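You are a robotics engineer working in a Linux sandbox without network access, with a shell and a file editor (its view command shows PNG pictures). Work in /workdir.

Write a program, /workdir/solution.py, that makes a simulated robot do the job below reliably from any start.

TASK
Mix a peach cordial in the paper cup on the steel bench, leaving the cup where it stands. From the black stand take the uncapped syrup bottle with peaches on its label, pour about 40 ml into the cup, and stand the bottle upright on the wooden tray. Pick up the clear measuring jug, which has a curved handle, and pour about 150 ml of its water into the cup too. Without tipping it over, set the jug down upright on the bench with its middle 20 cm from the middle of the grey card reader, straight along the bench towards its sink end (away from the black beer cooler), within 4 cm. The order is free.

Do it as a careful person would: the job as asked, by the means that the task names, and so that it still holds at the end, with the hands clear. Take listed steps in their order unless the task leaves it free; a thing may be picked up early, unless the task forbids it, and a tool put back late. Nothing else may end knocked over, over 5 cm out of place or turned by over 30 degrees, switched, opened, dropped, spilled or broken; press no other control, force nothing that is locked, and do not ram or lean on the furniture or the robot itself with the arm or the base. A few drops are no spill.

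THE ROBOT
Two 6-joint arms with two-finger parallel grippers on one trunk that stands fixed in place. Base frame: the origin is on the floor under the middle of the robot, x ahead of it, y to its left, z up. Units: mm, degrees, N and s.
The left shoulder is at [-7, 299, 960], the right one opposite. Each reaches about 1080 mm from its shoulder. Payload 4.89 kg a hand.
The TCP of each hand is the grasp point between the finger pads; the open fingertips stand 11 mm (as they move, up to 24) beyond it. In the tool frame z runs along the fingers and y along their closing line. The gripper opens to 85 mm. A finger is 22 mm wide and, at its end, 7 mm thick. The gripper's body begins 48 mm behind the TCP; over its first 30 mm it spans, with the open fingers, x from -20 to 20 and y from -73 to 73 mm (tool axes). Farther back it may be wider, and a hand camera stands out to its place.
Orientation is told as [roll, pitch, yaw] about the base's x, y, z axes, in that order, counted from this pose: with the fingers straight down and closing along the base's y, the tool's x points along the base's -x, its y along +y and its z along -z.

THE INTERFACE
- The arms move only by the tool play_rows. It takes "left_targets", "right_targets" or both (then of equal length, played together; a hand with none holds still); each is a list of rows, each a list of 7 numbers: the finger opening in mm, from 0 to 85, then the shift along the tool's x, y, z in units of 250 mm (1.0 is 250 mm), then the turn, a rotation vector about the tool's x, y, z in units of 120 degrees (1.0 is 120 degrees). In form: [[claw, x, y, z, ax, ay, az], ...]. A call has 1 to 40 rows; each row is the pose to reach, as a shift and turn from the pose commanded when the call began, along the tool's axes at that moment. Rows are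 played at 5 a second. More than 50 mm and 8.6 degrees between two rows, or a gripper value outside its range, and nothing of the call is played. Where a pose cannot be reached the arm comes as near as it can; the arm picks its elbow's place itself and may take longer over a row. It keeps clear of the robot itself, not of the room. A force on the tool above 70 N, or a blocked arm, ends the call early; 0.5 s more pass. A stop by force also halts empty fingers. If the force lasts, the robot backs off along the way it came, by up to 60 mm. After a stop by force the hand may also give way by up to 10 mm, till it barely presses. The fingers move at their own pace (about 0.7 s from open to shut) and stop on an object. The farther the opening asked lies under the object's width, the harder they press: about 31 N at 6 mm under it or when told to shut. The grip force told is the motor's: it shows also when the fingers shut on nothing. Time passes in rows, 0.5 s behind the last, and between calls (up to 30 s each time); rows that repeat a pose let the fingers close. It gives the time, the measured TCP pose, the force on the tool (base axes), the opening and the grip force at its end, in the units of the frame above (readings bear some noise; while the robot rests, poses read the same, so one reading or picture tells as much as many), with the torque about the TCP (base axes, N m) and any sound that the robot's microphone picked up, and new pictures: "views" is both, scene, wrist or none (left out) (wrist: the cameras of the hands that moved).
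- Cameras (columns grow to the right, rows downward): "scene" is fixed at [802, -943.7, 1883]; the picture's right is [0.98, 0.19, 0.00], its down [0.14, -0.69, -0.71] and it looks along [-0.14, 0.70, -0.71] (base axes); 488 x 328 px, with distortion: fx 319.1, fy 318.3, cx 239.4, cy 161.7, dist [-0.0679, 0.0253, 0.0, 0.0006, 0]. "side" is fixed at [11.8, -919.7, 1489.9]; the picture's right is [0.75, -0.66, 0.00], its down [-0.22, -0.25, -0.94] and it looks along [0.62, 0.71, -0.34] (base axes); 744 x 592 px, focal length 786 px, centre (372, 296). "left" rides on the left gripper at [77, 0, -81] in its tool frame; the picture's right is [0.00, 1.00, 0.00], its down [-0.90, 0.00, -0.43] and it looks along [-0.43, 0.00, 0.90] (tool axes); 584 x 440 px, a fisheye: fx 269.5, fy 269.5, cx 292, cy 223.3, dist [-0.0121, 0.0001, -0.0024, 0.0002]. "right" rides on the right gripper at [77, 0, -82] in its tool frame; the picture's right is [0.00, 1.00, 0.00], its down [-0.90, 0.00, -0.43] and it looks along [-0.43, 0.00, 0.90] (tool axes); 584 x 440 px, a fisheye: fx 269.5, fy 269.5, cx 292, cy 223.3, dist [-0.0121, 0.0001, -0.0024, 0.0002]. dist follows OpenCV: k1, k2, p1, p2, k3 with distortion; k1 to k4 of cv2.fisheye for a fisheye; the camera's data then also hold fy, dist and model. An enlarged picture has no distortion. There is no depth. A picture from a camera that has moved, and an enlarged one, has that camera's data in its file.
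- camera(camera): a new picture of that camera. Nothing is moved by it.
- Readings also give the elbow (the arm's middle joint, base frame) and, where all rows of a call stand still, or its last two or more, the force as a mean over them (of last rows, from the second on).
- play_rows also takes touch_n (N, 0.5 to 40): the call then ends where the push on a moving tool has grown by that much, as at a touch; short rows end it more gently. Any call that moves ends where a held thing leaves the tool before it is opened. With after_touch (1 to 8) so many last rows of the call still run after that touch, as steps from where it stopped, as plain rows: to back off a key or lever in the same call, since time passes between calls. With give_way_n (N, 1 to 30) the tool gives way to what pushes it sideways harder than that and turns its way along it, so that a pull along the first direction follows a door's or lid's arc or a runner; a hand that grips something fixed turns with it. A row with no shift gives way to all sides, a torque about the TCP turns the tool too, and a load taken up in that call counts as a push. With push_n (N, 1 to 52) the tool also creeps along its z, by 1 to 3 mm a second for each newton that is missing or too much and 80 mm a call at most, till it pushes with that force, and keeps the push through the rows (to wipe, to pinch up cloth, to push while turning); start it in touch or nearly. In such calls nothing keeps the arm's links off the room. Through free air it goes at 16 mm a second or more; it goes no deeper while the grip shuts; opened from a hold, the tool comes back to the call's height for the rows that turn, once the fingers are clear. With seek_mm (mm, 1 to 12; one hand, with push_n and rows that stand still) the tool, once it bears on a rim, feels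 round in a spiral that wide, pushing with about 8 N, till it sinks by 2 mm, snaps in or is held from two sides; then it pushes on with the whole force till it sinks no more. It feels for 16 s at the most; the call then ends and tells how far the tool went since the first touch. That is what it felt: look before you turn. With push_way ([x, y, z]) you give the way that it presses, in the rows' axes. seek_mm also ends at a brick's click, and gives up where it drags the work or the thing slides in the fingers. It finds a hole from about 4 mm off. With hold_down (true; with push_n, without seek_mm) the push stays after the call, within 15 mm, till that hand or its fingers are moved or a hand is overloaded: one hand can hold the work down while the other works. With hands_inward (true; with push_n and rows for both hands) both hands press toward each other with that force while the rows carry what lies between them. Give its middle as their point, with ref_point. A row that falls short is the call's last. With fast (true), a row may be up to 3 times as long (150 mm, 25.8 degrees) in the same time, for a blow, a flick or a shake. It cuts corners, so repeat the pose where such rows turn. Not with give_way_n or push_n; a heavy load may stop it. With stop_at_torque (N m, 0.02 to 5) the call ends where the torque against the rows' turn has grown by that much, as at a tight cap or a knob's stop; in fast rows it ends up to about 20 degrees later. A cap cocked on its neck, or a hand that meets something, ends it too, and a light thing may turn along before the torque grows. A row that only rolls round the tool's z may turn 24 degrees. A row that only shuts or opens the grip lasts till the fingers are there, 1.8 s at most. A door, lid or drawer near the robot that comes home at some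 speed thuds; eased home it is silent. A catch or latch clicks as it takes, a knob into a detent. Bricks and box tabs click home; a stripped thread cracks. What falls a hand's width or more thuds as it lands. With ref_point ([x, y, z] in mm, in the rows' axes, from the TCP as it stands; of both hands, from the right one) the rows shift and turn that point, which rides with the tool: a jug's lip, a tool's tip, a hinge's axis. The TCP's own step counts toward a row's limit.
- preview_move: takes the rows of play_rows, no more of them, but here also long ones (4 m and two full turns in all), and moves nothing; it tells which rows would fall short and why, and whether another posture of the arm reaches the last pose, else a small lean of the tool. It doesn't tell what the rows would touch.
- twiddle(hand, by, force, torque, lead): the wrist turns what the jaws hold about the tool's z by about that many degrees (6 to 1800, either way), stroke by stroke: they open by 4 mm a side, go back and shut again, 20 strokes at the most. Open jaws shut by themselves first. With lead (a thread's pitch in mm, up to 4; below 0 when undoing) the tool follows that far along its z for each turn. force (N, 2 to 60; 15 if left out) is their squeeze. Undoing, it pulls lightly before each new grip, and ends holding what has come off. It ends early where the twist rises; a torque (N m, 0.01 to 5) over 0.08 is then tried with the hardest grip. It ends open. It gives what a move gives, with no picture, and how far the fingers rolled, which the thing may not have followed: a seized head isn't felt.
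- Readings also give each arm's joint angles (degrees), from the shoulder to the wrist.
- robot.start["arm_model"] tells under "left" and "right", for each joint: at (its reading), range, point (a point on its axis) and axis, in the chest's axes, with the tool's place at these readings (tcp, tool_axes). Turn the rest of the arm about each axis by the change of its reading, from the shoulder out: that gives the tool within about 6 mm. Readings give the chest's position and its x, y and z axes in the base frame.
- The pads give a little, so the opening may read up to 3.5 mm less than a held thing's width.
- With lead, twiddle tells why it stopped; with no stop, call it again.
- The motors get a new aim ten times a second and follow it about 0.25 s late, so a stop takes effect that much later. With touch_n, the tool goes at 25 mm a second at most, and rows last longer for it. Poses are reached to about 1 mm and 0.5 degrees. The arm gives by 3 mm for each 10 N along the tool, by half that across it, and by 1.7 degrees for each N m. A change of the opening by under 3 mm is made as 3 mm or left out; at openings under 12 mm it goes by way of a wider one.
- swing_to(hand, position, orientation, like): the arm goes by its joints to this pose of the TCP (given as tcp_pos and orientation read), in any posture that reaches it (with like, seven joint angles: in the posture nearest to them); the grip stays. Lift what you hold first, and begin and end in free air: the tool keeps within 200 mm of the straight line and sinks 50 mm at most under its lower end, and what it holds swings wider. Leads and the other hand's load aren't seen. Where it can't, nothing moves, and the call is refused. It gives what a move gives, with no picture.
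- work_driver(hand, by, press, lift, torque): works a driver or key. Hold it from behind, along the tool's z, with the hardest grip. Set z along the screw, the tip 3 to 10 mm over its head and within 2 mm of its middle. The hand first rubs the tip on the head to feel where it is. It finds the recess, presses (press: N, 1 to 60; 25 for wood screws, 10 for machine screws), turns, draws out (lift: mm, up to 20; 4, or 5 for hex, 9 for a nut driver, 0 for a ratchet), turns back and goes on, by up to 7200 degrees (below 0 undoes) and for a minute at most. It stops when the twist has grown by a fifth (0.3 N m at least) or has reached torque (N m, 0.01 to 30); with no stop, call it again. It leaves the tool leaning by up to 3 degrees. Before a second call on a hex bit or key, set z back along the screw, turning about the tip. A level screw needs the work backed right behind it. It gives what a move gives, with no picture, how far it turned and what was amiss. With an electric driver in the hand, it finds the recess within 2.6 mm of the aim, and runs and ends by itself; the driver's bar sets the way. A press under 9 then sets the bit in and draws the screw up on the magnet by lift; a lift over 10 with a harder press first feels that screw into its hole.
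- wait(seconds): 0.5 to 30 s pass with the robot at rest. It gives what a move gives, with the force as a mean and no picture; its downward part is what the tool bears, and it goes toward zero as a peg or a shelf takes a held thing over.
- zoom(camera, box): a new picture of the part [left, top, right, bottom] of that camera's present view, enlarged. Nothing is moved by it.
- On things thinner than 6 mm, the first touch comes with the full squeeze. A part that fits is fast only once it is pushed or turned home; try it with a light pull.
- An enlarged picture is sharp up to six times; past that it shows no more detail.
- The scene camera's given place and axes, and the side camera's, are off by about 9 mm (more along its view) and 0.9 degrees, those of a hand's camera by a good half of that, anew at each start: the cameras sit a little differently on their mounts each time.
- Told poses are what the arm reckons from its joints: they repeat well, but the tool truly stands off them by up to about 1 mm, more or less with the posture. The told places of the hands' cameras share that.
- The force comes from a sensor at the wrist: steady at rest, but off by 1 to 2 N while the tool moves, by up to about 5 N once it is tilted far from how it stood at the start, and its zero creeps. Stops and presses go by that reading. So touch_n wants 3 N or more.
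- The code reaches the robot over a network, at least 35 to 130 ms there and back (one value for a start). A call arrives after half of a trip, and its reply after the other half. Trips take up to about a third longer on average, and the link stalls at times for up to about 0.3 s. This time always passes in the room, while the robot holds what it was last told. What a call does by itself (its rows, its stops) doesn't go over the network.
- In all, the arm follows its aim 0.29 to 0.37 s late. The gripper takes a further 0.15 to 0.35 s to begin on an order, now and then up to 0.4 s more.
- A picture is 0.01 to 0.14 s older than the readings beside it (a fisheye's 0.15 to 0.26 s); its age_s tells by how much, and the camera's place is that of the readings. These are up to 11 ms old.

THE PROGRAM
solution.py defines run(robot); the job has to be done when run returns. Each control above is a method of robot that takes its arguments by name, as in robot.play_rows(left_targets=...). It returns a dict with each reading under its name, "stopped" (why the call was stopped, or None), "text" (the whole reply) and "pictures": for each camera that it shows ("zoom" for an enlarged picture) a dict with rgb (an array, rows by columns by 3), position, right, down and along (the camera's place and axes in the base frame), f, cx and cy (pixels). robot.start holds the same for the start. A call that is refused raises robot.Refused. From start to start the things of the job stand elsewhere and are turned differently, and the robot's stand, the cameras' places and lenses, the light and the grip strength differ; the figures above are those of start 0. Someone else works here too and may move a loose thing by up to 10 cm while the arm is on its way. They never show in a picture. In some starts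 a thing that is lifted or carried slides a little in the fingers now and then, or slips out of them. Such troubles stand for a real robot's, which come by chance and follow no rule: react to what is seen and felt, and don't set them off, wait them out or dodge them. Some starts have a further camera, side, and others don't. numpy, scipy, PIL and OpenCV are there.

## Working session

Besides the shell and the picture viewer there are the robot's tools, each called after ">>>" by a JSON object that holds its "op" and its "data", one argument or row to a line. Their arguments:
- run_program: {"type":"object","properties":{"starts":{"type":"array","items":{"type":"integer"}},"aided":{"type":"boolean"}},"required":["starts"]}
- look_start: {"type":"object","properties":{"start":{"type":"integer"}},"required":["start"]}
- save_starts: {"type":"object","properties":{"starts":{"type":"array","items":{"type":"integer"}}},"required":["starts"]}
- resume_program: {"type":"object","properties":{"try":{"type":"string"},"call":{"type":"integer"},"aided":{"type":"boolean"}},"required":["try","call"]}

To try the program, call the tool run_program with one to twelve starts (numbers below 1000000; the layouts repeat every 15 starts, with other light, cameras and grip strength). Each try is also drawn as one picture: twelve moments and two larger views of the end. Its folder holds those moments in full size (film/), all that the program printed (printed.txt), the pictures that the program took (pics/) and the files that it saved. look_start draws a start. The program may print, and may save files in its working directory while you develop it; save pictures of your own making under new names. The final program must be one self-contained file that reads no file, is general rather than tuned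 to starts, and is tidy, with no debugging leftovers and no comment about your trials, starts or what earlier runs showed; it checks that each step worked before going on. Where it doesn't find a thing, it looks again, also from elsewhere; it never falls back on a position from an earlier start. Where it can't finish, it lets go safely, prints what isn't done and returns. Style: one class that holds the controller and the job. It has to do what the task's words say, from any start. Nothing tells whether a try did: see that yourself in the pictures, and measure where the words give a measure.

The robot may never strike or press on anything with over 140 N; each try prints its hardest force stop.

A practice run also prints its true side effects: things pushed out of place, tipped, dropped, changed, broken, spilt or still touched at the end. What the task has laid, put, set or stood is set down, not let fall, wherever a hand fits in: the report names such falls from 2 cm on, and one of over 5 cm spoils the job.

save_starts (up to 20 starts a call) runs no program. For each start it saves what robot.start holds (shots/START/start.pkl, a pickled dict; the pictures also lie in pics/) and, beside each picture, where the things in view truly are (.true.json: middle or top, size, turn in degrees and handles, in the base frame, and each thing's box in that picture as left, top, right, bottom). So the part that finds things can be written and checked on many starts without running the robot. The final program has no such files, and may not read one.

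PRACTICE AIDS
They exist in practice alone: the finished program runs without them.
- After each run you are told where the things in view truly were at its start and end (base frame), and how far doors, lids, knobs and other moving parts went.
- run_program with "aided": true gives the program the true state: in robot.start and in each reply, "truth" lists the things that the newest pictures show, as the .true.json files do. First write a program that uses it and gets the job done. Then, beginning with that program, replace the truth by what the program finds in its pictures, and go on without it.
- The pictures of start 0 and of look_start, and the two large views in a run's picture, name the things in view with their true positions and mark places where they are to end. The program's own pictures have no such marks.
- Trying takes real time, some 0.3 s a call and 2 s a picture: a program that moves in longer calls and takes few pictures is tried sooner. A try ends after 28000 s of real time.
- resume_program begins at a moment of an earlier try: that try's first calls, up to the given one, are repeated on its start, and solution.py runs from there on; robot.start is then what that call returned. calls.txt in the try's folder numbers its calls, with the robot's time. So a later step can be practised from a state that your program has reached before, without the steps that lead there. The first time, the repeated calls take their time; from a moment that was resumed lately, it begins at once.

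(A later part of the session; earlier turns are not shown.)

```bash
cd /workdir && cat src/b_find.py
```

```text
# ---- Finding things. Each finder gives a pose and a score from 0 to 1 for how well the pictures bear it out.

def find_bench(views):
    """The room's frame, from the bench's front edge and the edge at its cooler end."""
    step = 3.0
    grid = level_grid((0, 1400, -900, 750), BENCH_TOP, step)
    light = mosaic(views, [view.light for view in views], grid).astype(np.float32)
    rises = [np.tanh((moved(light, way) - moved(light, -way)) / 0.12) for way in (np.array([1, 0]), np.array([0, -1]))]
    best = (None, -1.0)
    for yaw in np.arange(-12, 12.1, 0.5):
        matrix = cv2.getRotationMatrix2D((300, 140), -yaw, 1)
        front, end = (cv2.warpAffine(np.nan_to_num(rise), matrix, rise.shape[::-1]) for rise in rises)
        front = cv2.blur(front, (270, 1), anchor=(269, 0), borderType=cv2.BORDER_CONSTANT)
        end = cv2.blur(end, (1, 200), anchor=(0, 0), borderType=cv2.BORDER_CONSTANT)
        scores = (front + end) / 2
        scores[:78] = scores[230:] = scores[:, :270] = 0
        row, column = peak(scores)
        if scores[row, column] > best[1]:
            at = cv2.invertAffineTransform(matrix) @ [column, row, 1]
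            corner = grid[0, 0] * [1, 1, 0] + step * np.array([at[1], at[0], 0])
            best = (corner, turn(UP, yaw)), scores[row, column]
    return best


def dark_line(inside, on, outside):
    return np.minimum(inside, outside) - on


def bright_rim(inside, on, outside):
    return np.abs(inside - outside)


def find_ring(views, box, z, radius):
    """The middle of the circle on the level z along which the views best show a dark line."""
    step, pad = 2.0, math.ceil(radius / 2) + 3
    grid = level_grid(np.array(box) + np.array([-1, 1, -1, 1]) * pad * step, z, step)
    rows, columns = np.array(grid.shape[:2]) - 2 * pad
    total, count = np.zeros((rows, columns)), np.zeros((rows, columns))
    for view in views:
        blur = max(0.5, 0.8 * view.focal[0] / (view.pose[0][2] - z))
        light = sample(view, cv2.GaussianBlur(view.light, (0, 0), blur), grid)
        for angle in range(0, 360, 10):
            cells = [np.rint(pad + (radius + out) / step * heading(angle)[:2]).astype(int) for out in (-4, 0, 4)]
            votes = np.tanh(dark_line(*(light[i:i + rows, j:j + columns] for i, j in cells)) / 0.12)
            total += np.nan_to_num(np.maximum(votes, -0.2))
            count += np.isfinite(votes)
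    scores = total / np.maximum(count, 30 if len(views) < 3 else 90)
    row, column = peak(scores)
    return grid[row + pad, column + pad]


def fit_outline(views, pose, outline, spread, contrast, reaches):
    """Moves the pose, about as far as spread allows, till its outline (points, outward ways) lies on the pictures'."""
    points, ways = outline
    free = np.flatnonzero(spread)
    change = np.zeros(6)

    def residuals(values):
        change[free] = values
        place, axes = nudged(pose, change)
        misses = [rowdot(pixels(view, place + points[keep] @ axes.T) - found, normals)
                  for view, keep, found, normals in sightings]
        return np.r_[softened(np.concatenate(misses) / max(reach / 3, 0.5)), values / np.array(spread)[free]]

    for reach in reaches:
        place, axes = nudged(pose, change)
        sightings = [trace(view, place + points @ axes.T, ways @ axes.T, axes[:, 2], contrast, reach) for view in views]
        if sum(keep.sum() for _, keep, _, _ in sightings) < 10:
            return pose, 0.0
        fit = least_squares(residuals, change[free], x_scale=np.array(spread)[free])
        residuals(fit.x)
    return nudged(pose, change), np.sum(np.abs(fit.fun[:-len(free)]) < 1.1) / len(points) / len(views)


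def trace(view, points, ways, up, contrast, reach):
    """Where the view shows a line or edge near the points: which of them, the pixels (in mm) and the normals."""
    at = pixels(view, points)
    along = unit(pixels(view, points + 0.1 * np.cross(up, ways)) - at)
    normals = along[:, ::-1] * [1, -1]
    per_mm = view.focal[0] / np.linalg.norm(points - view.pose[0], axis=1, keepdims=True)
    offsets = np.arange(-reach, reach + 0.01, 0.1)
    light = np.where(view.clear, cv2.GaussianBlur(view.light, (0, 0), 0.8), np.nan).astype(np.float32)
    width = np.maximum(1.0, 2.0 / per_mm) * (2.2 if contrast is dark_line else 0.6)
    strips = [cv2.remap(light, np.float32(at[:, None] + ((offsets + side * width) * per_mm)[..., None] * normals[:, None]),
                        None, cv2.INTER_LINEAR, borderValue=math.nan) for side in (-1, 0, 1)]
    strength = np.nan_to_num(contrast(*strips))
    keep = strength.max(axis=1) > 0.04
    found = at + offsets[strength.argmax(axis=1), None] * per_mm * normals
    return view, keep, found[keep], (normals / per_mm)[keep]


def jug_rim():
    angles = np.r_[np.arange(-40, 40, 2.5), np.arange(40, 320, 4)]
    radii = JUG_RIM + 12 * np.exp(-(angles / 17) ** 2)
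    points = np.array([-radius * heading(angle) + (JUG_HEIGHT - 1) * UP for angle, radius in zip(angles, radii)])
    return points, unit(np.cross(np.roll(points, -1, 0) - np.roll(points, 1, 0), UP))


def fit_cup(view, pose, reaches):
    """Moves the cup's pose to where the view shows the far side and the flanks of its rim."""
    middle = pose[0] + (CUP_HEIGHT - CUP_ROLL) * UP
    ways = np.array([heading(bearing(middle - view.pose[0]) + angle) for angle in range(-117, 118, 3)])
    sights = unit(middle + CUP_RADIUS * ways - view.pose[0])
    outward = unit(np.cross(sights, np.cross(ways, UP)))
    outward *= np.sign(rowdot(outward, ways))[:, None]
    points = (CUP_RADIUS - CUP_ROLL) * ways + CUP_ROLL * outward + (CUP_HEIGHT - CUP_ROLL) * UP
    return fit_outline([view], standing(pose[0]), (points, ways), [5, 5, 0, 0, 0, 0], bright_rim, reaches)


def cup_scores(view, places):
    """How much it looks as if a white cup with two brown bands stood at each of the places."""
    front = unit((view.pose[0] - places) * [1, 1, 0])
    aside = np.cross(UP, front)

    def brown(z, angles=(-65, -35, 0, 35, 65)):
        ways = np.array([heading(angle) for angle in angles]) * (30 + 13 * z / CUP_HEIGHT)
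        points = places[:, None] + ways[:, :1] * front[:, None] + ways[:, 1:2] * aside[:, None] + z * UP
        return sample(view, view.tint.sum(axis=2), points)

    white = np.maximum(np.abs(brown(57)), np.abs(brown(102)))
    bands = np.tanh((np.minimum(np.minimum(brown(34), brown(81)), 0.6) - white) / 0.25).mean(axis=1)
    return bands - np.tanh(np.abs(brown(104, (120, 180, 240))) / 0.6).mean(axis=1) / 2


def find_cup(views, box):
    places = level_grid(box, BENCH_TOP, 5.0).reshape(-1, 3)
    for step in (1.5, None):
        scores = np.array([in_parts(lambda part: cup_scores(view, part), places) for view in views])
        scores = mean_of_seen(np.maximum(scores, 0), least=min(2, len(views)))
        place = places[scores.argmax()]
        places = step and level_grid(box_around(place, 8), BENCH_TOP, step).reshape(-1, 3)
    pose, score = max((fit_cup(view, standing(place), (7, 4, 2)) for view in views), key=lambda found: found[1])
    return pose, score * (scores.max() > 0.08)


def cup_bore(z):
    return CUP_FLOOR_BORE + (CUP_TOP_BORE - CUP_FLOOR_BORE) * (z - CUP_FLOOR) / (CUP_HEIGHT - CUP_FLOOR)


def cup_volume(level):
    a, b = cup_bore(CUP_FLOOR) - 0.4, cup_bore(level) - 0.4
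    return math.pi / 3000 * (level - CUP_FLOOR) * (a * a + a * b + b * b)


def far_wall(view, image, cup):
    """The image on the cup's far inner wall, by direction and by height; NaN where the near rim hides it."""
    ways = np.array([heading(bearing(cup[0] - view.pose[0]) + angle) for angle in range(-60, 61, 2)])
    points = ways[:, None] * cup_bore(WALL_HEIGHTS)[:, None] + WALL_HEIGHTS[:, None] * UP
    eye = view.pose[0] - cup[0]
    at_rim = points + (eye - points) * (CUP_HEIGHT - points[..., 2:]) / (eye[2] - points[..., 2:])
    values = sample(view, image, cup[0] + points)
    values[(np.hypot(at_rim[..., 0], at_rim[..., 1]) > CUP_TOP_BORE - 3) & (rowdot(at_rim, ways[30]) < 0)] = np.nan
    return values


def cup_level(view, cup, lowest, edge):
    """The height at which the drink meets the cup's wall, and how clear that edge is."""
    wall = far_wall(view, cv2.GaussianBlur(view.light, (0, 0), 1.0), cup)
    rise = (np.roll(wall, -5, axis=1) - np.roll(wall, 5, axis=1))[:, 5:-5]
    heights = WALL_HEIGHTS[5:-5]
    shown = ndimage.gaussian_filter1d(mean_of_seen(np.tanh(rise / edge), least=15), 3) * (heights > lowest)
    near = np.abs(heights - heights[shown.argmax()]) < 3
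    edges = np.nan_to_num(rise[:, near])
    edges = edges[edges.max(axis=1) > 0.5 * np.percentile(edges.max(axis=1), 75)]
    if not len(edges):
        return CUP_FLOOR, 0.0
    levels = np.sort(heights[near][edges.argmax(axis=1)])
    return levels[len(levels) // 4:len(levels) - len(levels) // 4].mean(), shown.max()


def fit_jug(views, pose):
    return fit_outline(views, pose, jug_rim(), [5, 5, 0, 0, 0, 4], dark_line, (5, 3, 2))


def find_jug(views, box):
    middle = find_ring(views, box, BENCH_TOP + JUG_HEIGHT - 1, JUG_RIM)
    points, ways = jug_rim()
    spout = np.hypot(points[:, 0], points[:, 1]) > JUG_RIM + 3
    yaws = np.arange(0, 360, 2)
    strips = [np.array([(points + out * ways)[spout] @ turn(UP, yaw).T for yaw in yaws]) + standing(middle)[0]
              for out in (-3.5, 0, 3.5)]
    votes = [np.tanh(dark_line(*(sample(view, view.light, strip) for strip in strips)) / 0.12) for view in views]
    shown = ndimage.uniform_filter1d(mean_of_seen(np.hstack(votes), 1, spout.sum()), 3, mode="wrap")
    pose, score = fit_jug(views, standing(middle, yaws[shown.argmax()]))
    return pose, score * (1.0 if shown.max() > 0.06 else 0.4)


def find_reader(views, box):
    """The card reader, by its red and green keys and its dark display."""
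    step = 2.0
    grid = level_grid(np.array(box) + [-130, 130, -130, 130], BENCH_TOP + 26, step)
    tint = mosaic(views, [view.tint for view in views], grid).astype(np.float32)
    red, green = (np.tanh(cv2.GaussianBlur(sign * tint[..., 0], (3, 3), 2) / size) for sign, size in ((1, 0.5), (-1, 0.2)))
    light = mosaic(views, [view.light for view in views], grid + 14 * UP).astype(np.float32)
    frame = [((x, side * 27), (x, side * 36)) for x in (-14, 3, 19) for side in (-1, 1)]
    frame += [((19, y), (30, y)) for y in (-20, 0, 20)]
    best = (None, 0.0)
    for yaw in range(0, 360, 2):
        def at(image, x, y):
            return moved(image, turn(UP, yaw) @ [x, y, 0] / step)
        keys = np.nan_to_num([at(red, -74, 16), at(green, -74, -16)])
        if keys.min(axis=0).max() > 0.2:
            display = np.mean([np.tanh((at(light, *outside) - at(light, *inside)) / 0.6) for inside, outside in frame], 0)
            scores = np.nan_to_num(keys.sum(axis=0) + display) / 3 * (keys.min(axis=0) > 0.2)
            best = max(best, (standing(grid[peak(scores)], yaw), scores.max()), key=lambda found: found[1])
    return best


def find_tray(views, box):
    """The tray, as the box whose outline covers the wood colour in all views."""
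    wood = [np.float32((view.tint[..., 0] > 0.1) & (view.tint[..., 1] > 0.3)) for view in views]
    grid = level_grid(np.array(box) + [-200, 200, -200, 200], BENCH_TOP + 30, 4.0)
    found = np.uint8(mean_of_seen(np.array([sample(view, image, grid) for view, image in zip(views, wood)])) > 0.65)
    found = cv2.morphologyEx(cv2.morphologyEx(found, cv2.MORPH_CLOSE, np.ones((5, 5))), cv2.MORPH_OPEN, np.ones((15, 15)))
    _, labels, stats, _ = cv2.connectedComponentsWithStats(found)
    if len(stats) < 2:
        return None, 0.0
    middle = grid[labels == 1 + stats[1:, cv2.CC_STAT_AREA].argmax()].mean(axis=0)
    x, y = TRAY_HALF
    corners = np.array([(a * x, b * y, z) for a in np.linspace(-1, 1, 5) for b in (-1, 1) for z in (0, 50)]
                       + [(a * x, b * y / 2, 75) for a in (-1, 1) for b in (-1, 1)])
    weights = [np.where(view.clear, 2 * image - 1, 0) for view, image in zip(views, wood)]

    def cover(values):
        place, axes = standing(values[:2], values[2])
        total = area = 0
        for view, weight in zip(views, weights):
            hull = cv2.convexHull(np.int32(np.clip(pixels(view, place + corners @ axes.T), -3e3, 3e3) * 8))
            inside = cv2.fillConvexPoly(np.zeros_like(view.clear), hull, 1, shift=3) * view.clear
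            total, area = total + weight[inside > 0].sum(), area + np.count_nonzero(inside)
        return total, total / max(area, 1)

    start = np.array(max(([*middle[:2], yaw] for yaw in range(0, 180, 15)), key=lambda values: cover(values)[0]))
    fit = minimize(lambda values: -cover(values)[0], start, method="Nelder-Mead",
                   options={"initial_simplex": start + np.vstack([np.zeros(3), np.diag([-30, 30, 8])]),
                            "xatol": 1, "fatol": 1e9})
    return standing(fit.x[:2], fit.x[2]), cover(fit.x)[1]


def find_peaches(views, box):
    """The bottle whose label has a spot with the colour of peaches."""
    grid = level_grid(box, BENCH_TOP + 68, 3.0)
    colours = [sample(view, np.clip(((view.tint - [0.32, 0.08]) / [0.15, 0.12]).min(axis=2), 0, 1), grid) for view in views]
    scores = cv2.GaussianBlur(mean_of_seen(np.array(colours), least=min(2, len(views))), (0, 0), 3)
    spot = grid[peak(scores)]
    away = unit((spot - np.mean([view.pose[0] for view in views], axis=0)) * [1, 1, 0])
    return standing(spot + BOTTLE_RADIUS * away), scores.max()


def neck_scores(view, places, axis):
    """How much it looks as if a bottle along the axis had its neck's gold stripe around each of the places."""
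    front = view.pose[0] - places
    front = unit(front - np.outer(front @ axis, axis))
    aside = np.cross(axis, front)
    gold = np.minimum(view.tint[..., 0] * 2, view.tint[..., 1])

    def read(image, marks):
        marks = np.array([(NECK_RADIUS * math.sqrt(max(1 - (y / NECK_RADIUS) ** 2, 0)), y, z) for y, z in marks])
        return sample(view, image, places[:, None] + marks[:, :1] * front[:, None] + marks[:, 1:2] * aside[:, None]
                      + marks[:, 2:] * axis)

    across = (-12.5, -10, -5, 0, 5, 10, 12.5)
    stripe, over, band = ([(y, z) for y in across] for z in (0, 4.5, -6.5))
    beside = read(gold, [(-16.5, 0), (16.5, 0)])
    coloured = np.tanh((read(gold, stripe) - (read(gold, over) + read(gold, band)) / 2) / 0.3).mean(axis=1)
    lighter = np.tanh((read(view.light, stripe) - read(view.light, band)) / 0.5).mean(axis=1)
    ends = np.tanh((read(gold, stripe)[:, [0, -1]] - beside) / 0.3).mean(axis=1)
    return np.nan_to_num(0.5 * coloured + 0.3 * lighter + 0.2 * ends)


def find_bottle(view, feet, axes):
    """Of the places for a bottle's foot, the one for which the view shows its neck; the middle ones are likelier."""
    middle = feet.mean(axis=0)
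    farthest = rowdot(feet - middle, feet - middle).max()
    for _ in range(2):
        scores = in_parts(lambda part: neck_scores(view, part, axes[:, 2]), feet + STRIPE_HEIGHT * axes[:, 2])
        best = np.argmax(scores - 0.15 * rowdot(feet - middle, feet - middle) / farthest)
        foot = feet[best]
        feet = level_grid(box_around(foot, 5), foot[2], 0.4).reshape(-1, 3)
    return (foot, axes), scores[best]


def bottle_slides(first, now):
    """A score for each of the slides, from the print on the label's far side in two sightings (view, pose)."""
    wall = (BOTTLE_RADIUS * np.array([heading(angle) for angle in np.arange(-80, 80, 0.75)])[:, None]
            + np.arange(178, 70, -0.5)[:, None] * UP)
    prints = []
    for view, (place, axes) in (first, now):
        detail = cv2.GaussianBlur(view.light, (0, 0), 1.0) - cv2.GaussianBlur(view.light, (0, 0), 4.0)
        prints.append(np.nan_to_num(sample(view, np.tanh(detail / 0.06), place + wall @ axes.T)))
    scores = cv2.matchTemplate(prints[1], prints[0][20:-20, :1 - 2 * len(SLIDES)], cv2.TM_CCORR_NORMED)
    return scores.max(axis=0).reshape(-1, 2).max(axis=1)


def jug_slides(first, now):
    """A score for each of the slides, from the rim in two sightings (view, pose); the jug may sag and turn."""
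    points, ways = jug_rim()
    held_at, drops = np.array([JUG_HANDLE, 0, 80]), np.arange(-20, 20 + len(SLIDES))[:, None, None] * UP
    turns = [turn(UP, yaw) @ turn([0, -1, 0], sag) for yaw in np.arange(-6, 6.1, 1.5) for sag in range(-1, 7)]
    strips = [np.vstack([held_at + (points + out * ways - held_at)[::2] @ axes.T - drops for axes in turns])
              for out in (-2.5, 0, 2.5)]
    scores = []
    for view, (place, axes) in (first, now):
        light = cv2.GaussianBlur(view.light, (0, 0), 1.2)
        votes = np.tanh(dark_line(*(sample(view, light, place + strip @ axes.T) for strip in strips)) / 0.15)
        scores.append(mean_of_seen(np.maximum(votes, -0.2), 1, 12).reshape(len(turns), -1).max(axis=0))
    return scores[1][scores[0][:40].argmax():][:len(SLIDES)]
```

```bash
cd /workdir && cat src/c_motion.py
```

```text
class Cordial:
    """The controller and the job. A step that can't go on raises RuntimeError and is tried afresh."""

    def __init__(self, robot):
        self.robot = robot
        self.random = np.random.default_rng(1)
        self.state = dict(robot.start)
        self.aim = {hand: self.pose(hand) for hand in OTHER}
        self.opening = {hand: 85.0 for hand in OTHER}
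        self.lenses = {hand: make_lens(robot.start["pictures"][hand]) for hand in OTHER}
        self.corrections = {}
        self.room = NEAREST_ROOM
        self.furniture = dict(FURNITURE)
        self.things = {}
        self.reaching = {}
        self.held = {}
        self.setbacks = 0
        self.unfit = set()
        self.pouring = None
        self.level = CUP_FLOOR
        self.syrup = 0.0

    # ---- Readings and plain moves

    def note(self, reply):
        self.state.update(reply)
        return reply

    def pose(self, hand):
        angles = Rotation.from_euler("xyz", self.state[hand + "_orientation"], degrees=True)
        return np.array(self.state[hand + "_tcp_pos"], float), angles.as_matrix() @ FINGERS_DOWN

    def joints(self, hand):
        return np.array(self.state[hand + "_joint angles"], float)[[0, 1, 3, 4, 5, 6]]

    def wrist(self, hand):
        return 1 if self.joints(hand)[4] > 0 else -1

    def width(self, hand):
        return self.state[hand + "_grip_width"]

    def rest(self, seconds):
        self.note(self.robot.wait(seconds=seconds))

    def bearing_force(self, hand):
        """The downward force on the resting tool."""
        self.rest(1.0)
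        return -self.state[hand + "_mean force"][2]

    def whim(self):
        """Chance that lets other choices come first after setbacks."""
        return self.random.normal(0, 4 * max(self.setbacks - 1, 0))

    def load_pose(self, hand):
        return compose(self.pose(hand), self.held[hand].in_tool)

    def has_hold(self, hand):
        least, most = self.held[hand].widths
        return least < self.width(hand) < most

    def play(self, hand, poses, opening=None, fine=False, **options):
        """Plays the poses and returns why the arm stopped early, if it did.

        Fine moves count from the last commanded pose, so that small steps add up exactly.
        """
        if opening is not None:
            self.opening[hand] = float(opening)
        while poses:
            origin = invert(self.aim[hand] if fine else self.pose(hand))
            steps = [compose(origin, pose) for pose in poses[:40]]
            shifts = np.array([shift for shift, _ in steps])
            spins = Rotation.from_matrix([axes for _, axes in steps]).as_rotvec(degrees=True)
            count = np.argmax(np.r_[np.linalg.norm(spins, axis=1), 180] > 160)
            rows = np.column_stack([np.full(len(steps), self.opening[hand]), shifts / 250, spins / 120])[:count]
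            stopped = self.note(self.robot.play_rows(**{hand + "_targets": rows.tolist()}, **options))["stopped"]
            aim, here, poses = poses[count - 1], self.pose(hand), poses[count:]
            if not stopped and (np.linalg.norm(here[0] - aim[0]) > 8 or angle_between(here[1], aim[1]) > 4):
                stopped = "fell short"
            self.aim[hand] = here if stopped else aim
            if stopped:
                return stopped
        return None

    def follow(self, hand, poses, opening=None, **options):
        """Plays the poses and checks that the hand got there with what it holds."""
        stopped = self.play(hand, poses, opening, **options)
        if stopped:
            raise RuntimeError(f"the {hand} arm {stopped}")
        if hand in self.held and not self.has_hold(hand):
            raise RuntimeError(f"the {hand} hand has lost its hold")

    def set_fingers(self, hand, opening):
        self.play(hand, [self.aim[hand]] * 5, opening, fine=True)

    # ---- Free ways

    def body(self, hand, joints=None):
        """The spheres of an arm with its load, as it stands or at each of the given joint angles."""
        in_tool = np.vstack([finger_spheres(self.width(hand)), load_spheres(self.held.get(hand))])
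        centres, radii = arm_spheres(hand, self.joints(hand) if joints is None else joints, in_tool)
        return centres.reshape(-1, 3), np.tile(radii, len(centres))

    def in_room(self, points):
        return (points - self.room[0]) @ self.room[1]

    def room_gaps(self, centres, radii, touching=(), wariness=1.0):
        """The gaps from spheres to all that stands above the bench top; those to loose things divided by wariness."""
        boxes = [box for box in self.furniture.values() if box[5] > BENCH_TOP]
        gaps = box_distance(self.in_room(centres), boxes) - radii
        for name, pose in self.things.items():
            if name not in touching:
                gaps = np.minimum(gaps, (thing_distance(name, pose, centres) - radii) / wariness)
        return gaps

    def clearances(self, hand, joints, grip=None, opening=None, other="as it stands", **how):
        """For each row of joint angles, the least gap between the arm or what it grips and anything else."""
        joints = np.atleast_2d(joints)
        result = np.full(len(joints), -math.inf)
        within = ~np.isnan(joints[:, 0])
        if not within.any():
            return result
        if opening is None:
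            opening = grip.widths[1] if grip else max(self.width(hand), self.opening[hand])
        load = load_spheres(grip)
        centres, radii = arm_spheres(hand, joints[within], np.vstack([finger_spheres(opening), load]))
        own = len(radii) - len(load)
        tops = [box for box in self.furniture.values() if box[5] <= BENCH_TOP]
        gaps = [self.room_gaps(centres, radii, **how).min(axis=1),
                (box_distance(self.in_room(centres[:, :own]), tops) - radii[:own]).min(axis=1),
                (box_distance(centres, TRUNK) - radii).min(axis=1),
                own_gaps(centres, radii)]
        other = self.body(OTHER[hand]) if isinstance(other, str) else other
        if other is not None:
            gaps.append(gaps_between(centres, radii, other[0][None], other[1]) - 10)
        result[within] = np.min(gaps, axis=0)
        return result

    def path_clearance(self, hand, poses, wrist, **how):
        joints = inverse_path(hand, poses, wrist)
        return -math.inf if np.isnan(joints).any() else self.clearances(hand, joints, **how).min()

    def route(self, hand, goal, margin, **how):
        """Poses that take the empty hand to the goal's joint angles clear of everything, or None."""
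        ends, wrist = np.array([self.joints(hand), goal]), self.wrist(hand)
        at_ends = self.clearances(hand, ends, **how)

        def leg(a, b):
            path = joint_line(hand, a, b)
            poses = list(zip(*forward(hand, path)[:2]))
            need = (at_ends - 3 + 0.6 * np.abs(path[:, None] - ends).max(axis=2)).min(axis=1)
            free = self.clearances(hand, inverse_path(hand, poses, wrist), **how) >= np.minimum(need, margin)
            return poses if free.all() else None

        direct = leg(*ends)
        if direct:
            return direct
        backed_off = [(tcp + up * UP - back * axes[:, 2], axes) for tcp, axes in zip(*forward(hand, ends)[:2])
                      for up, back in ((90, 0), (60, 70), (0, 90), (180, 50), (260, 0))]
        others = ends[0] + (ends[1] - ends[0]) * self.random.uniform(0, 1, (400, 6))
        others += self.random.normal(0, 22, others.shape)
        vias = inverse(hand, backed_off + list(zip(*forward(hand, others)[:2])), wrist)
        gaps = self.clearances(hand, vias, **how)
        nodes, gaps = np.vstack([ends, vias[gaps >= margin]]), np.r_[margin, margin, gaps[gaps >= margin]]
        scaled = nodes * [1.5, 1.5, 1.2, 1, 0.8, 0.5]
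        return cheapest_chain(cdist(scaled, scaled) + 10, np.minimum(gaps, 80) / 2, lambda a, b: leg(nodes[a], nodes[b]))

    def travel(self, hand, pose, wrist=1, opening=None):
        """Takes the empty hand to the pose, with its wrist bent the given way."""
        goal = inverse(hand, [pose], wrist)[0]
        if self.clearances(hand, goal, opening=opening)[0] < 5:
            raise RuntimeError(f"the {hand} hand has no room where it should go")
        if wrist != self.wrist(hand):
            self.turn_wrist_over(hand)
        self.travel_to_joints(hand, goal, opening)

    def travel_to_joints(self, hand, goal, opening=None):
        """Keeps well away from the loose things where there is room, since someone may have moved them."""
        widest = max(self.width(hand), opening or 0)
        for margin, wariness in ((35, 3.0), (30, 2.0), (25, 1.3), (15, 1.0), (15, 1.0)):
            path = self.route(hand, goal, margin, wariness=wariness, opening=widest)
            if path:
                return self.follow(hand, path, opening)
        raise RuntimeError(f"there is no free way for the {hand} arm")

    def park(self, hand):
        if np.linalg.norm(self.pose(hand)[0] - PARKING[hand][0]) > 20:
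            self.travel(hand, PARKING[hand], opening=85)

    def turn_wrist_over(self, hand):
        """Swings the fifth joint through zero, in the free air over the arm's own side."""
        sides = {1: np.array([-62.0, -28, 104, 150, 25, -80]), -1: np.array([-62.0, -28, 104, 10, -25, 60])}
        wrist = self.wrist(hand)
        self.travel_to_joints(hand, sides[wrist])
        goal = sides[-wrist]
        tcp, axes, _ = forward(hand, goal)
        angles = Rotation.from_matrix(axes[0] @ FINGERS_DOWN).as_euler("xyz", degrees=True)
        self.note(self.robot.swing_to(hand=hand, position=tcp[0].tolist(), orientation=angles.tolist(),
                                      like=np.insert(goal, 2, 0.0).tolist()))
        self.aim[hand] = self.pose(hand)
        if self.wrist(hand) == wrist:
            raise RuntimeError(f"the {hand} wrist didn't turn over")

    def carry_path(self, grip, start, goal, margin, **how):
        """Poses for carrying a thing upright from one pose to another, as low and direct as can be, or None."""
        spin = Rotation.from_matrix(goal[1] @ start[1].T).as_rotvec(degrees=True)[2]
        arm, axes = tool_for(grip, (np.zeros(3), turn(UP, -spin) @ goal[1]))

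        def poses(states):
            turns = Rotation.from_rotvec(np.outer(states[:, 3], UP), degrees=True).as_matrix()
            return list(zip(states[:, :3] + turns @ arm, turns @ axes))

        def spare(states, joints):
            need = at_ends - 50 / margin + 0.3 * np.maximum(cdist(states, ends) - 40, 0)
            return self.clearances(grip.hand, joints, grip, **how) - np.minimum(need.min(axis=1), margin)

        def leg(a, b):
            count = math.ceil(max(np.linalg.norm((b - a)[:3]) / 16, abs(b[3] - a[3]) / 4, 1))
            states = np.linspace(a, b, count + 1)
            path = poses(states)
            joints = inverse_path(grip.hand, path, grip.wrist)
            return path[1:] if not np.isnan(joints).any() and spare(states, joints).min() >= 0 else None

        for whole_spin in (spin, spin - math.copysign(360, spin))[:1 + (abs(spin) > 90)]:
            ends = np.array([[*start[0], 0], [*goal[0], whole_spin]])
            at_ends = self.clearances(grip.hand, inverse(grip.hand, poses(ends), grip.wrist), grip, **how)
            if at_ends[0] < -15 or at_ends[1] < 0:
                return None
            vias, low = np.zeros((0, 4)), ends[:, 2].min()
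            for rise in (0, 30, 60, 90, 120, 155):
                others = ends[0] + (ends[1] - ends[0]) * self.random.uniform(0, 1, (700, 2))[:, [0, 0, 0, 1]]
                others += self.random.normal(0, [130, 130, 0, 25], others.shape)
                nearby = [end + [*(far * heading(way)), 0] for end in ends
                          for way in range(0, 360, 30 if rise else 10) for far in (way / 12 if rise else 70, 110)]
                level = np.vstack([nearby, others])
                level[:, 2] = low + rise
                vias = np.vstack([level, vias[self.random.uniform(0, 1, len(vias)) < 0.6]])
                spares = in_parts(lambda part: spare(part, inverse(grip.hand, poses(part), grip.wrist)), vias, 300)
                vias, strides = vias[spares >= 0], 15 + np.r_[10, 10, np.minimum(spares[spares >= 0], 70)]
                nodes = np.vstack([ends, vias])
                scaled, height = nodes * [1, 1, 1, 2], (nodes[:, None, 2] + nodes[:, 2]) / 2 - low
                path = cheapest_chain(cdist(scaled, scaled) * (1 + height / 80) + 15, strides,
                                      lambda a, b: leg(nodes[a], nodes[b]))
                if path:
                    return [compose(pose, grip.in_tool) for pose in line(tool_for(grip, start), poses(ends)[0], 10, 3) + path]
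        return None
```

```bash
cd /workdir && cat src/d_look.py
```

```text
    # ---- Looking

    def look(self, hand, target=None, size=None):
        """A view from the resting hand; enlarged to size mm around the target, if there is one."""
        tool, lens = self.pose(hand), self.lenses[hand]
        lens.pose = compose(tool, (CAMERA_PLACE, CAMERA_AXES))
        box = size and zoom_box(lens, target, size)
        if box:
            picture = self.note(self.robot.zoom(camera=hand, box=box))["pictures"]["zoom"]
        else:
            picture = self.note(self.robot.camera(camera=hand))["pictures"][hand]
        other = OTHER[hand]
        centres, radii = arm_spheres(other, self.joints(other), finger_spheres(self.width(other)))
        knuckles = [(12, side * (self.width(hand) / 4 + 14), -50, 21) for side in (-1, 1)]
        own = np.vstack([finger_spheres(self.width(hand)), knuckles, HAND_SPHERES[:1]])
        view = make_view(hand, picture, np.vstack([tool[0] + own[:, :3] @ tool[1].T, centres[0]]),
                         np.r_[own[:, 3] + 1, radii])
        view.mount = lens.pose
        if self.corrections:
            correct_view(view, *self.corrections[hand])
        return view

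    def mark(self, name):
        return self.things[name][0] + SIGHTS[name].height * UP

    def floor(self, places):
        """The height of the bench top or the tray's floor at the places."""
        if "tray" not in self.things:
            return BENCH_TOP
        middle, axes = self.things["tray"]
        return BENCH_TOP + TRAY_FLOOR * (np.abs((places - middle) @ axes)[..., :2] < TRAY_HALF).all(axis=-1)

    def find(self, name, views, box):
        """Looks for a thing within the box, notes where it is and tells whether it was found."""
        if name == "bottle":
            feet = level_grid(box, BENCH_TOP, 2.0).reshape(-1, 3)
            feet[:, 2] = self.floor(feet)
            others = [box for title, box in self.furniture.items() if title.endswith(" bottles")]
            if others:
                feet = feet[box_distance(self.in_room(feet + 50 * UP), others) > 15]
            found = find_bottle(views[0], feet, np.eye(3))
        else:
            found = {"cup": find_cup, "jug": find_jug, "reader": find_reader, "tray": find_tray}[name](views, box)
        return self.accept(name, *found, SIGHTS[name].far if len(views) > 1 or box[1] - box[0] > 99 else SIGHTS[name].near)

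    def accept(self, name, pose, score, least):
        if score < least:
            return False
        self.things[name] = pose
        if name == "bottle" and box_distance(self.in_room(pose[0] + UP), [FURNITURE["bottles"]]) < 0:
            self.furniture.pop("bottles", None)
            self.furniture.update(other_bottles(self.in_room(pose[0])))
        return True

    def survey(self):
        """Looks over the bench with both hands and finds the room and the things."""
        views = []
        for hand in OTHER:
            for spot in SURVEY[hand]:
                change = self.random.uniform(-1, 1, 5) * [40, 60, 30, 20, 10] * bool(self.corrections)
                pose = looking_down(*(spot + change))
                if self.clearances(hand, inverse(hand, [pose], 1))[0] > 20:
                    self.travel(hand, pose)
                    self.rest(0.5)
                    views.append(self.look(hand))
            self.park(hand)
        if not self.corrections:
            errors = mount_errors(views)
            for hand in OTHER:
                tints = np.vstack([view.tint[view.clear > 0] for view in views if view.hand == hand])
                self.corrections[hand] = errors[hand], np.median(tints, axis=0)
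            for view in views:
                correct_view(view, *self.corrections[view.hand])
        room, score = find_bench(views)
        if score < 0.5:
            raise RuntimeError("the bench isn't found")
        self.room = room
        x, y = room[0][:2]
        for name in ("cup", "jug", "reader", "tray"):
            self.find(name, views, (x + 30, x + 660, y - 950, y - 30))
        self.accept("bottle", *find_peaches([view for view in views if view.hand == "left"],
                                            (x + 200, x + 700, y - 60, y + 260)), SIGHTS["bottle"].far)
        missing = set(SIGHTS) - set(self.things)
        if missing:
            raise RuntimeError("not found: " + ", ".join(sorted(missing)))
        self.inspect("right", "jug")

    def viewpoint(self, hand, name, wrist, near):
        """A free pose with a clear view of a thing, as near as can be to the given joint angles."""
        target, count = self.mark(name), 900
        sides, slants = self.random.uniform(0, 360, count), self.random.uniform(*SIGHTS[name].slants, count)
        distances = self.random.uniform(280, 650, count) + 0.4 * SIGHTS[name].size
        eyes = np.array([target + far * (turn(heading(side), slant) @ UP)
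                         for side, slant, far in zip(sides, slants, distances)])
        poses = [camera_pose(eye, target, self.random.uniform(0, 360)) for eye in eyes]
        joints = inverse(hand, poses, wrist)
        gaps = self.clearances(hand, joints, opening=85, wariness=2.0)
        sights = target + (eyes - target)[:, None] * np.linspace(0.2, 1, 14)[:, None]
        centres, radii = self.body(OTHER[hand])
        seen = np.minimum(self.room_gaps(sights, 0, touching=(name,)).min(axis=1),
                          gaps_between(sights, np.zeros(14), centres[None], radii))
        merits = (2 * np.minimum(gaps, 45) + np.minimum(seen, 60) - 0.25 * distances
                  - 0.3 * np.linalg.norm(np.nan_to_num(joints) - near, axis=1))
        merits[(gaps < 18) | (seen < 5)] = -math.inf
        if merits.max() == -math.inf:
            raise RuntimeError(f"the {hand} hand has no view of the {name}")
        return poses[merits.argmax()]

    def inspect(self, hand, name, wrist=None, near=None):
        """Takes a close look at where a thing was, and seeks it around there if it is gone."""
        wrist = wrist or self.wrist(hand)
        for _ in range(3):
            self.travel(hand, self.viewpoint(hand, name, wrist, self.joints(hand) if near is None else near), wrist, 85)
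            self.rest(0.5)
            for reach in (15, 140, 15):
                view = self.look(hand, self.mark(name), SIGHTS[name].size + reach)
                found = self.find(name, [view], box_around(self.things[name][0], reach))
                if found and reach == 15:
                    return
                if not found and reach > 15:
                    break
            near = self.joints(hand) + self.random.normal(0, 40, 6)
        raise RuntimeError(f"the {name} isn't found")

    def confirm(self, hand, name):
        """Checks from where the hand is that a thing is still in its place, and refines that place."""
        self.rest(0.5)
        view, pose = self.look(hand, self.mark(name), SIGHTS[name].size + 10), self.things[name]
        if name == "bottle":
            found = self.find(name, [view], box_around(pose[0], 10))
        elif name == "cup":
            found = self.accept(name, *fit_cup(view, pose, (8, 4, 2)), SIGHTS[name].near)
        else:
            fitted, score = fit_jug([view], pose)
            found = self.accept(name, pose, score * (np.linalg.norm(fitted[0] - pose[0]) < 7), 0.27)
        if not found:
            raise RuntimeError(f"the {name} isn't where it was")
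```

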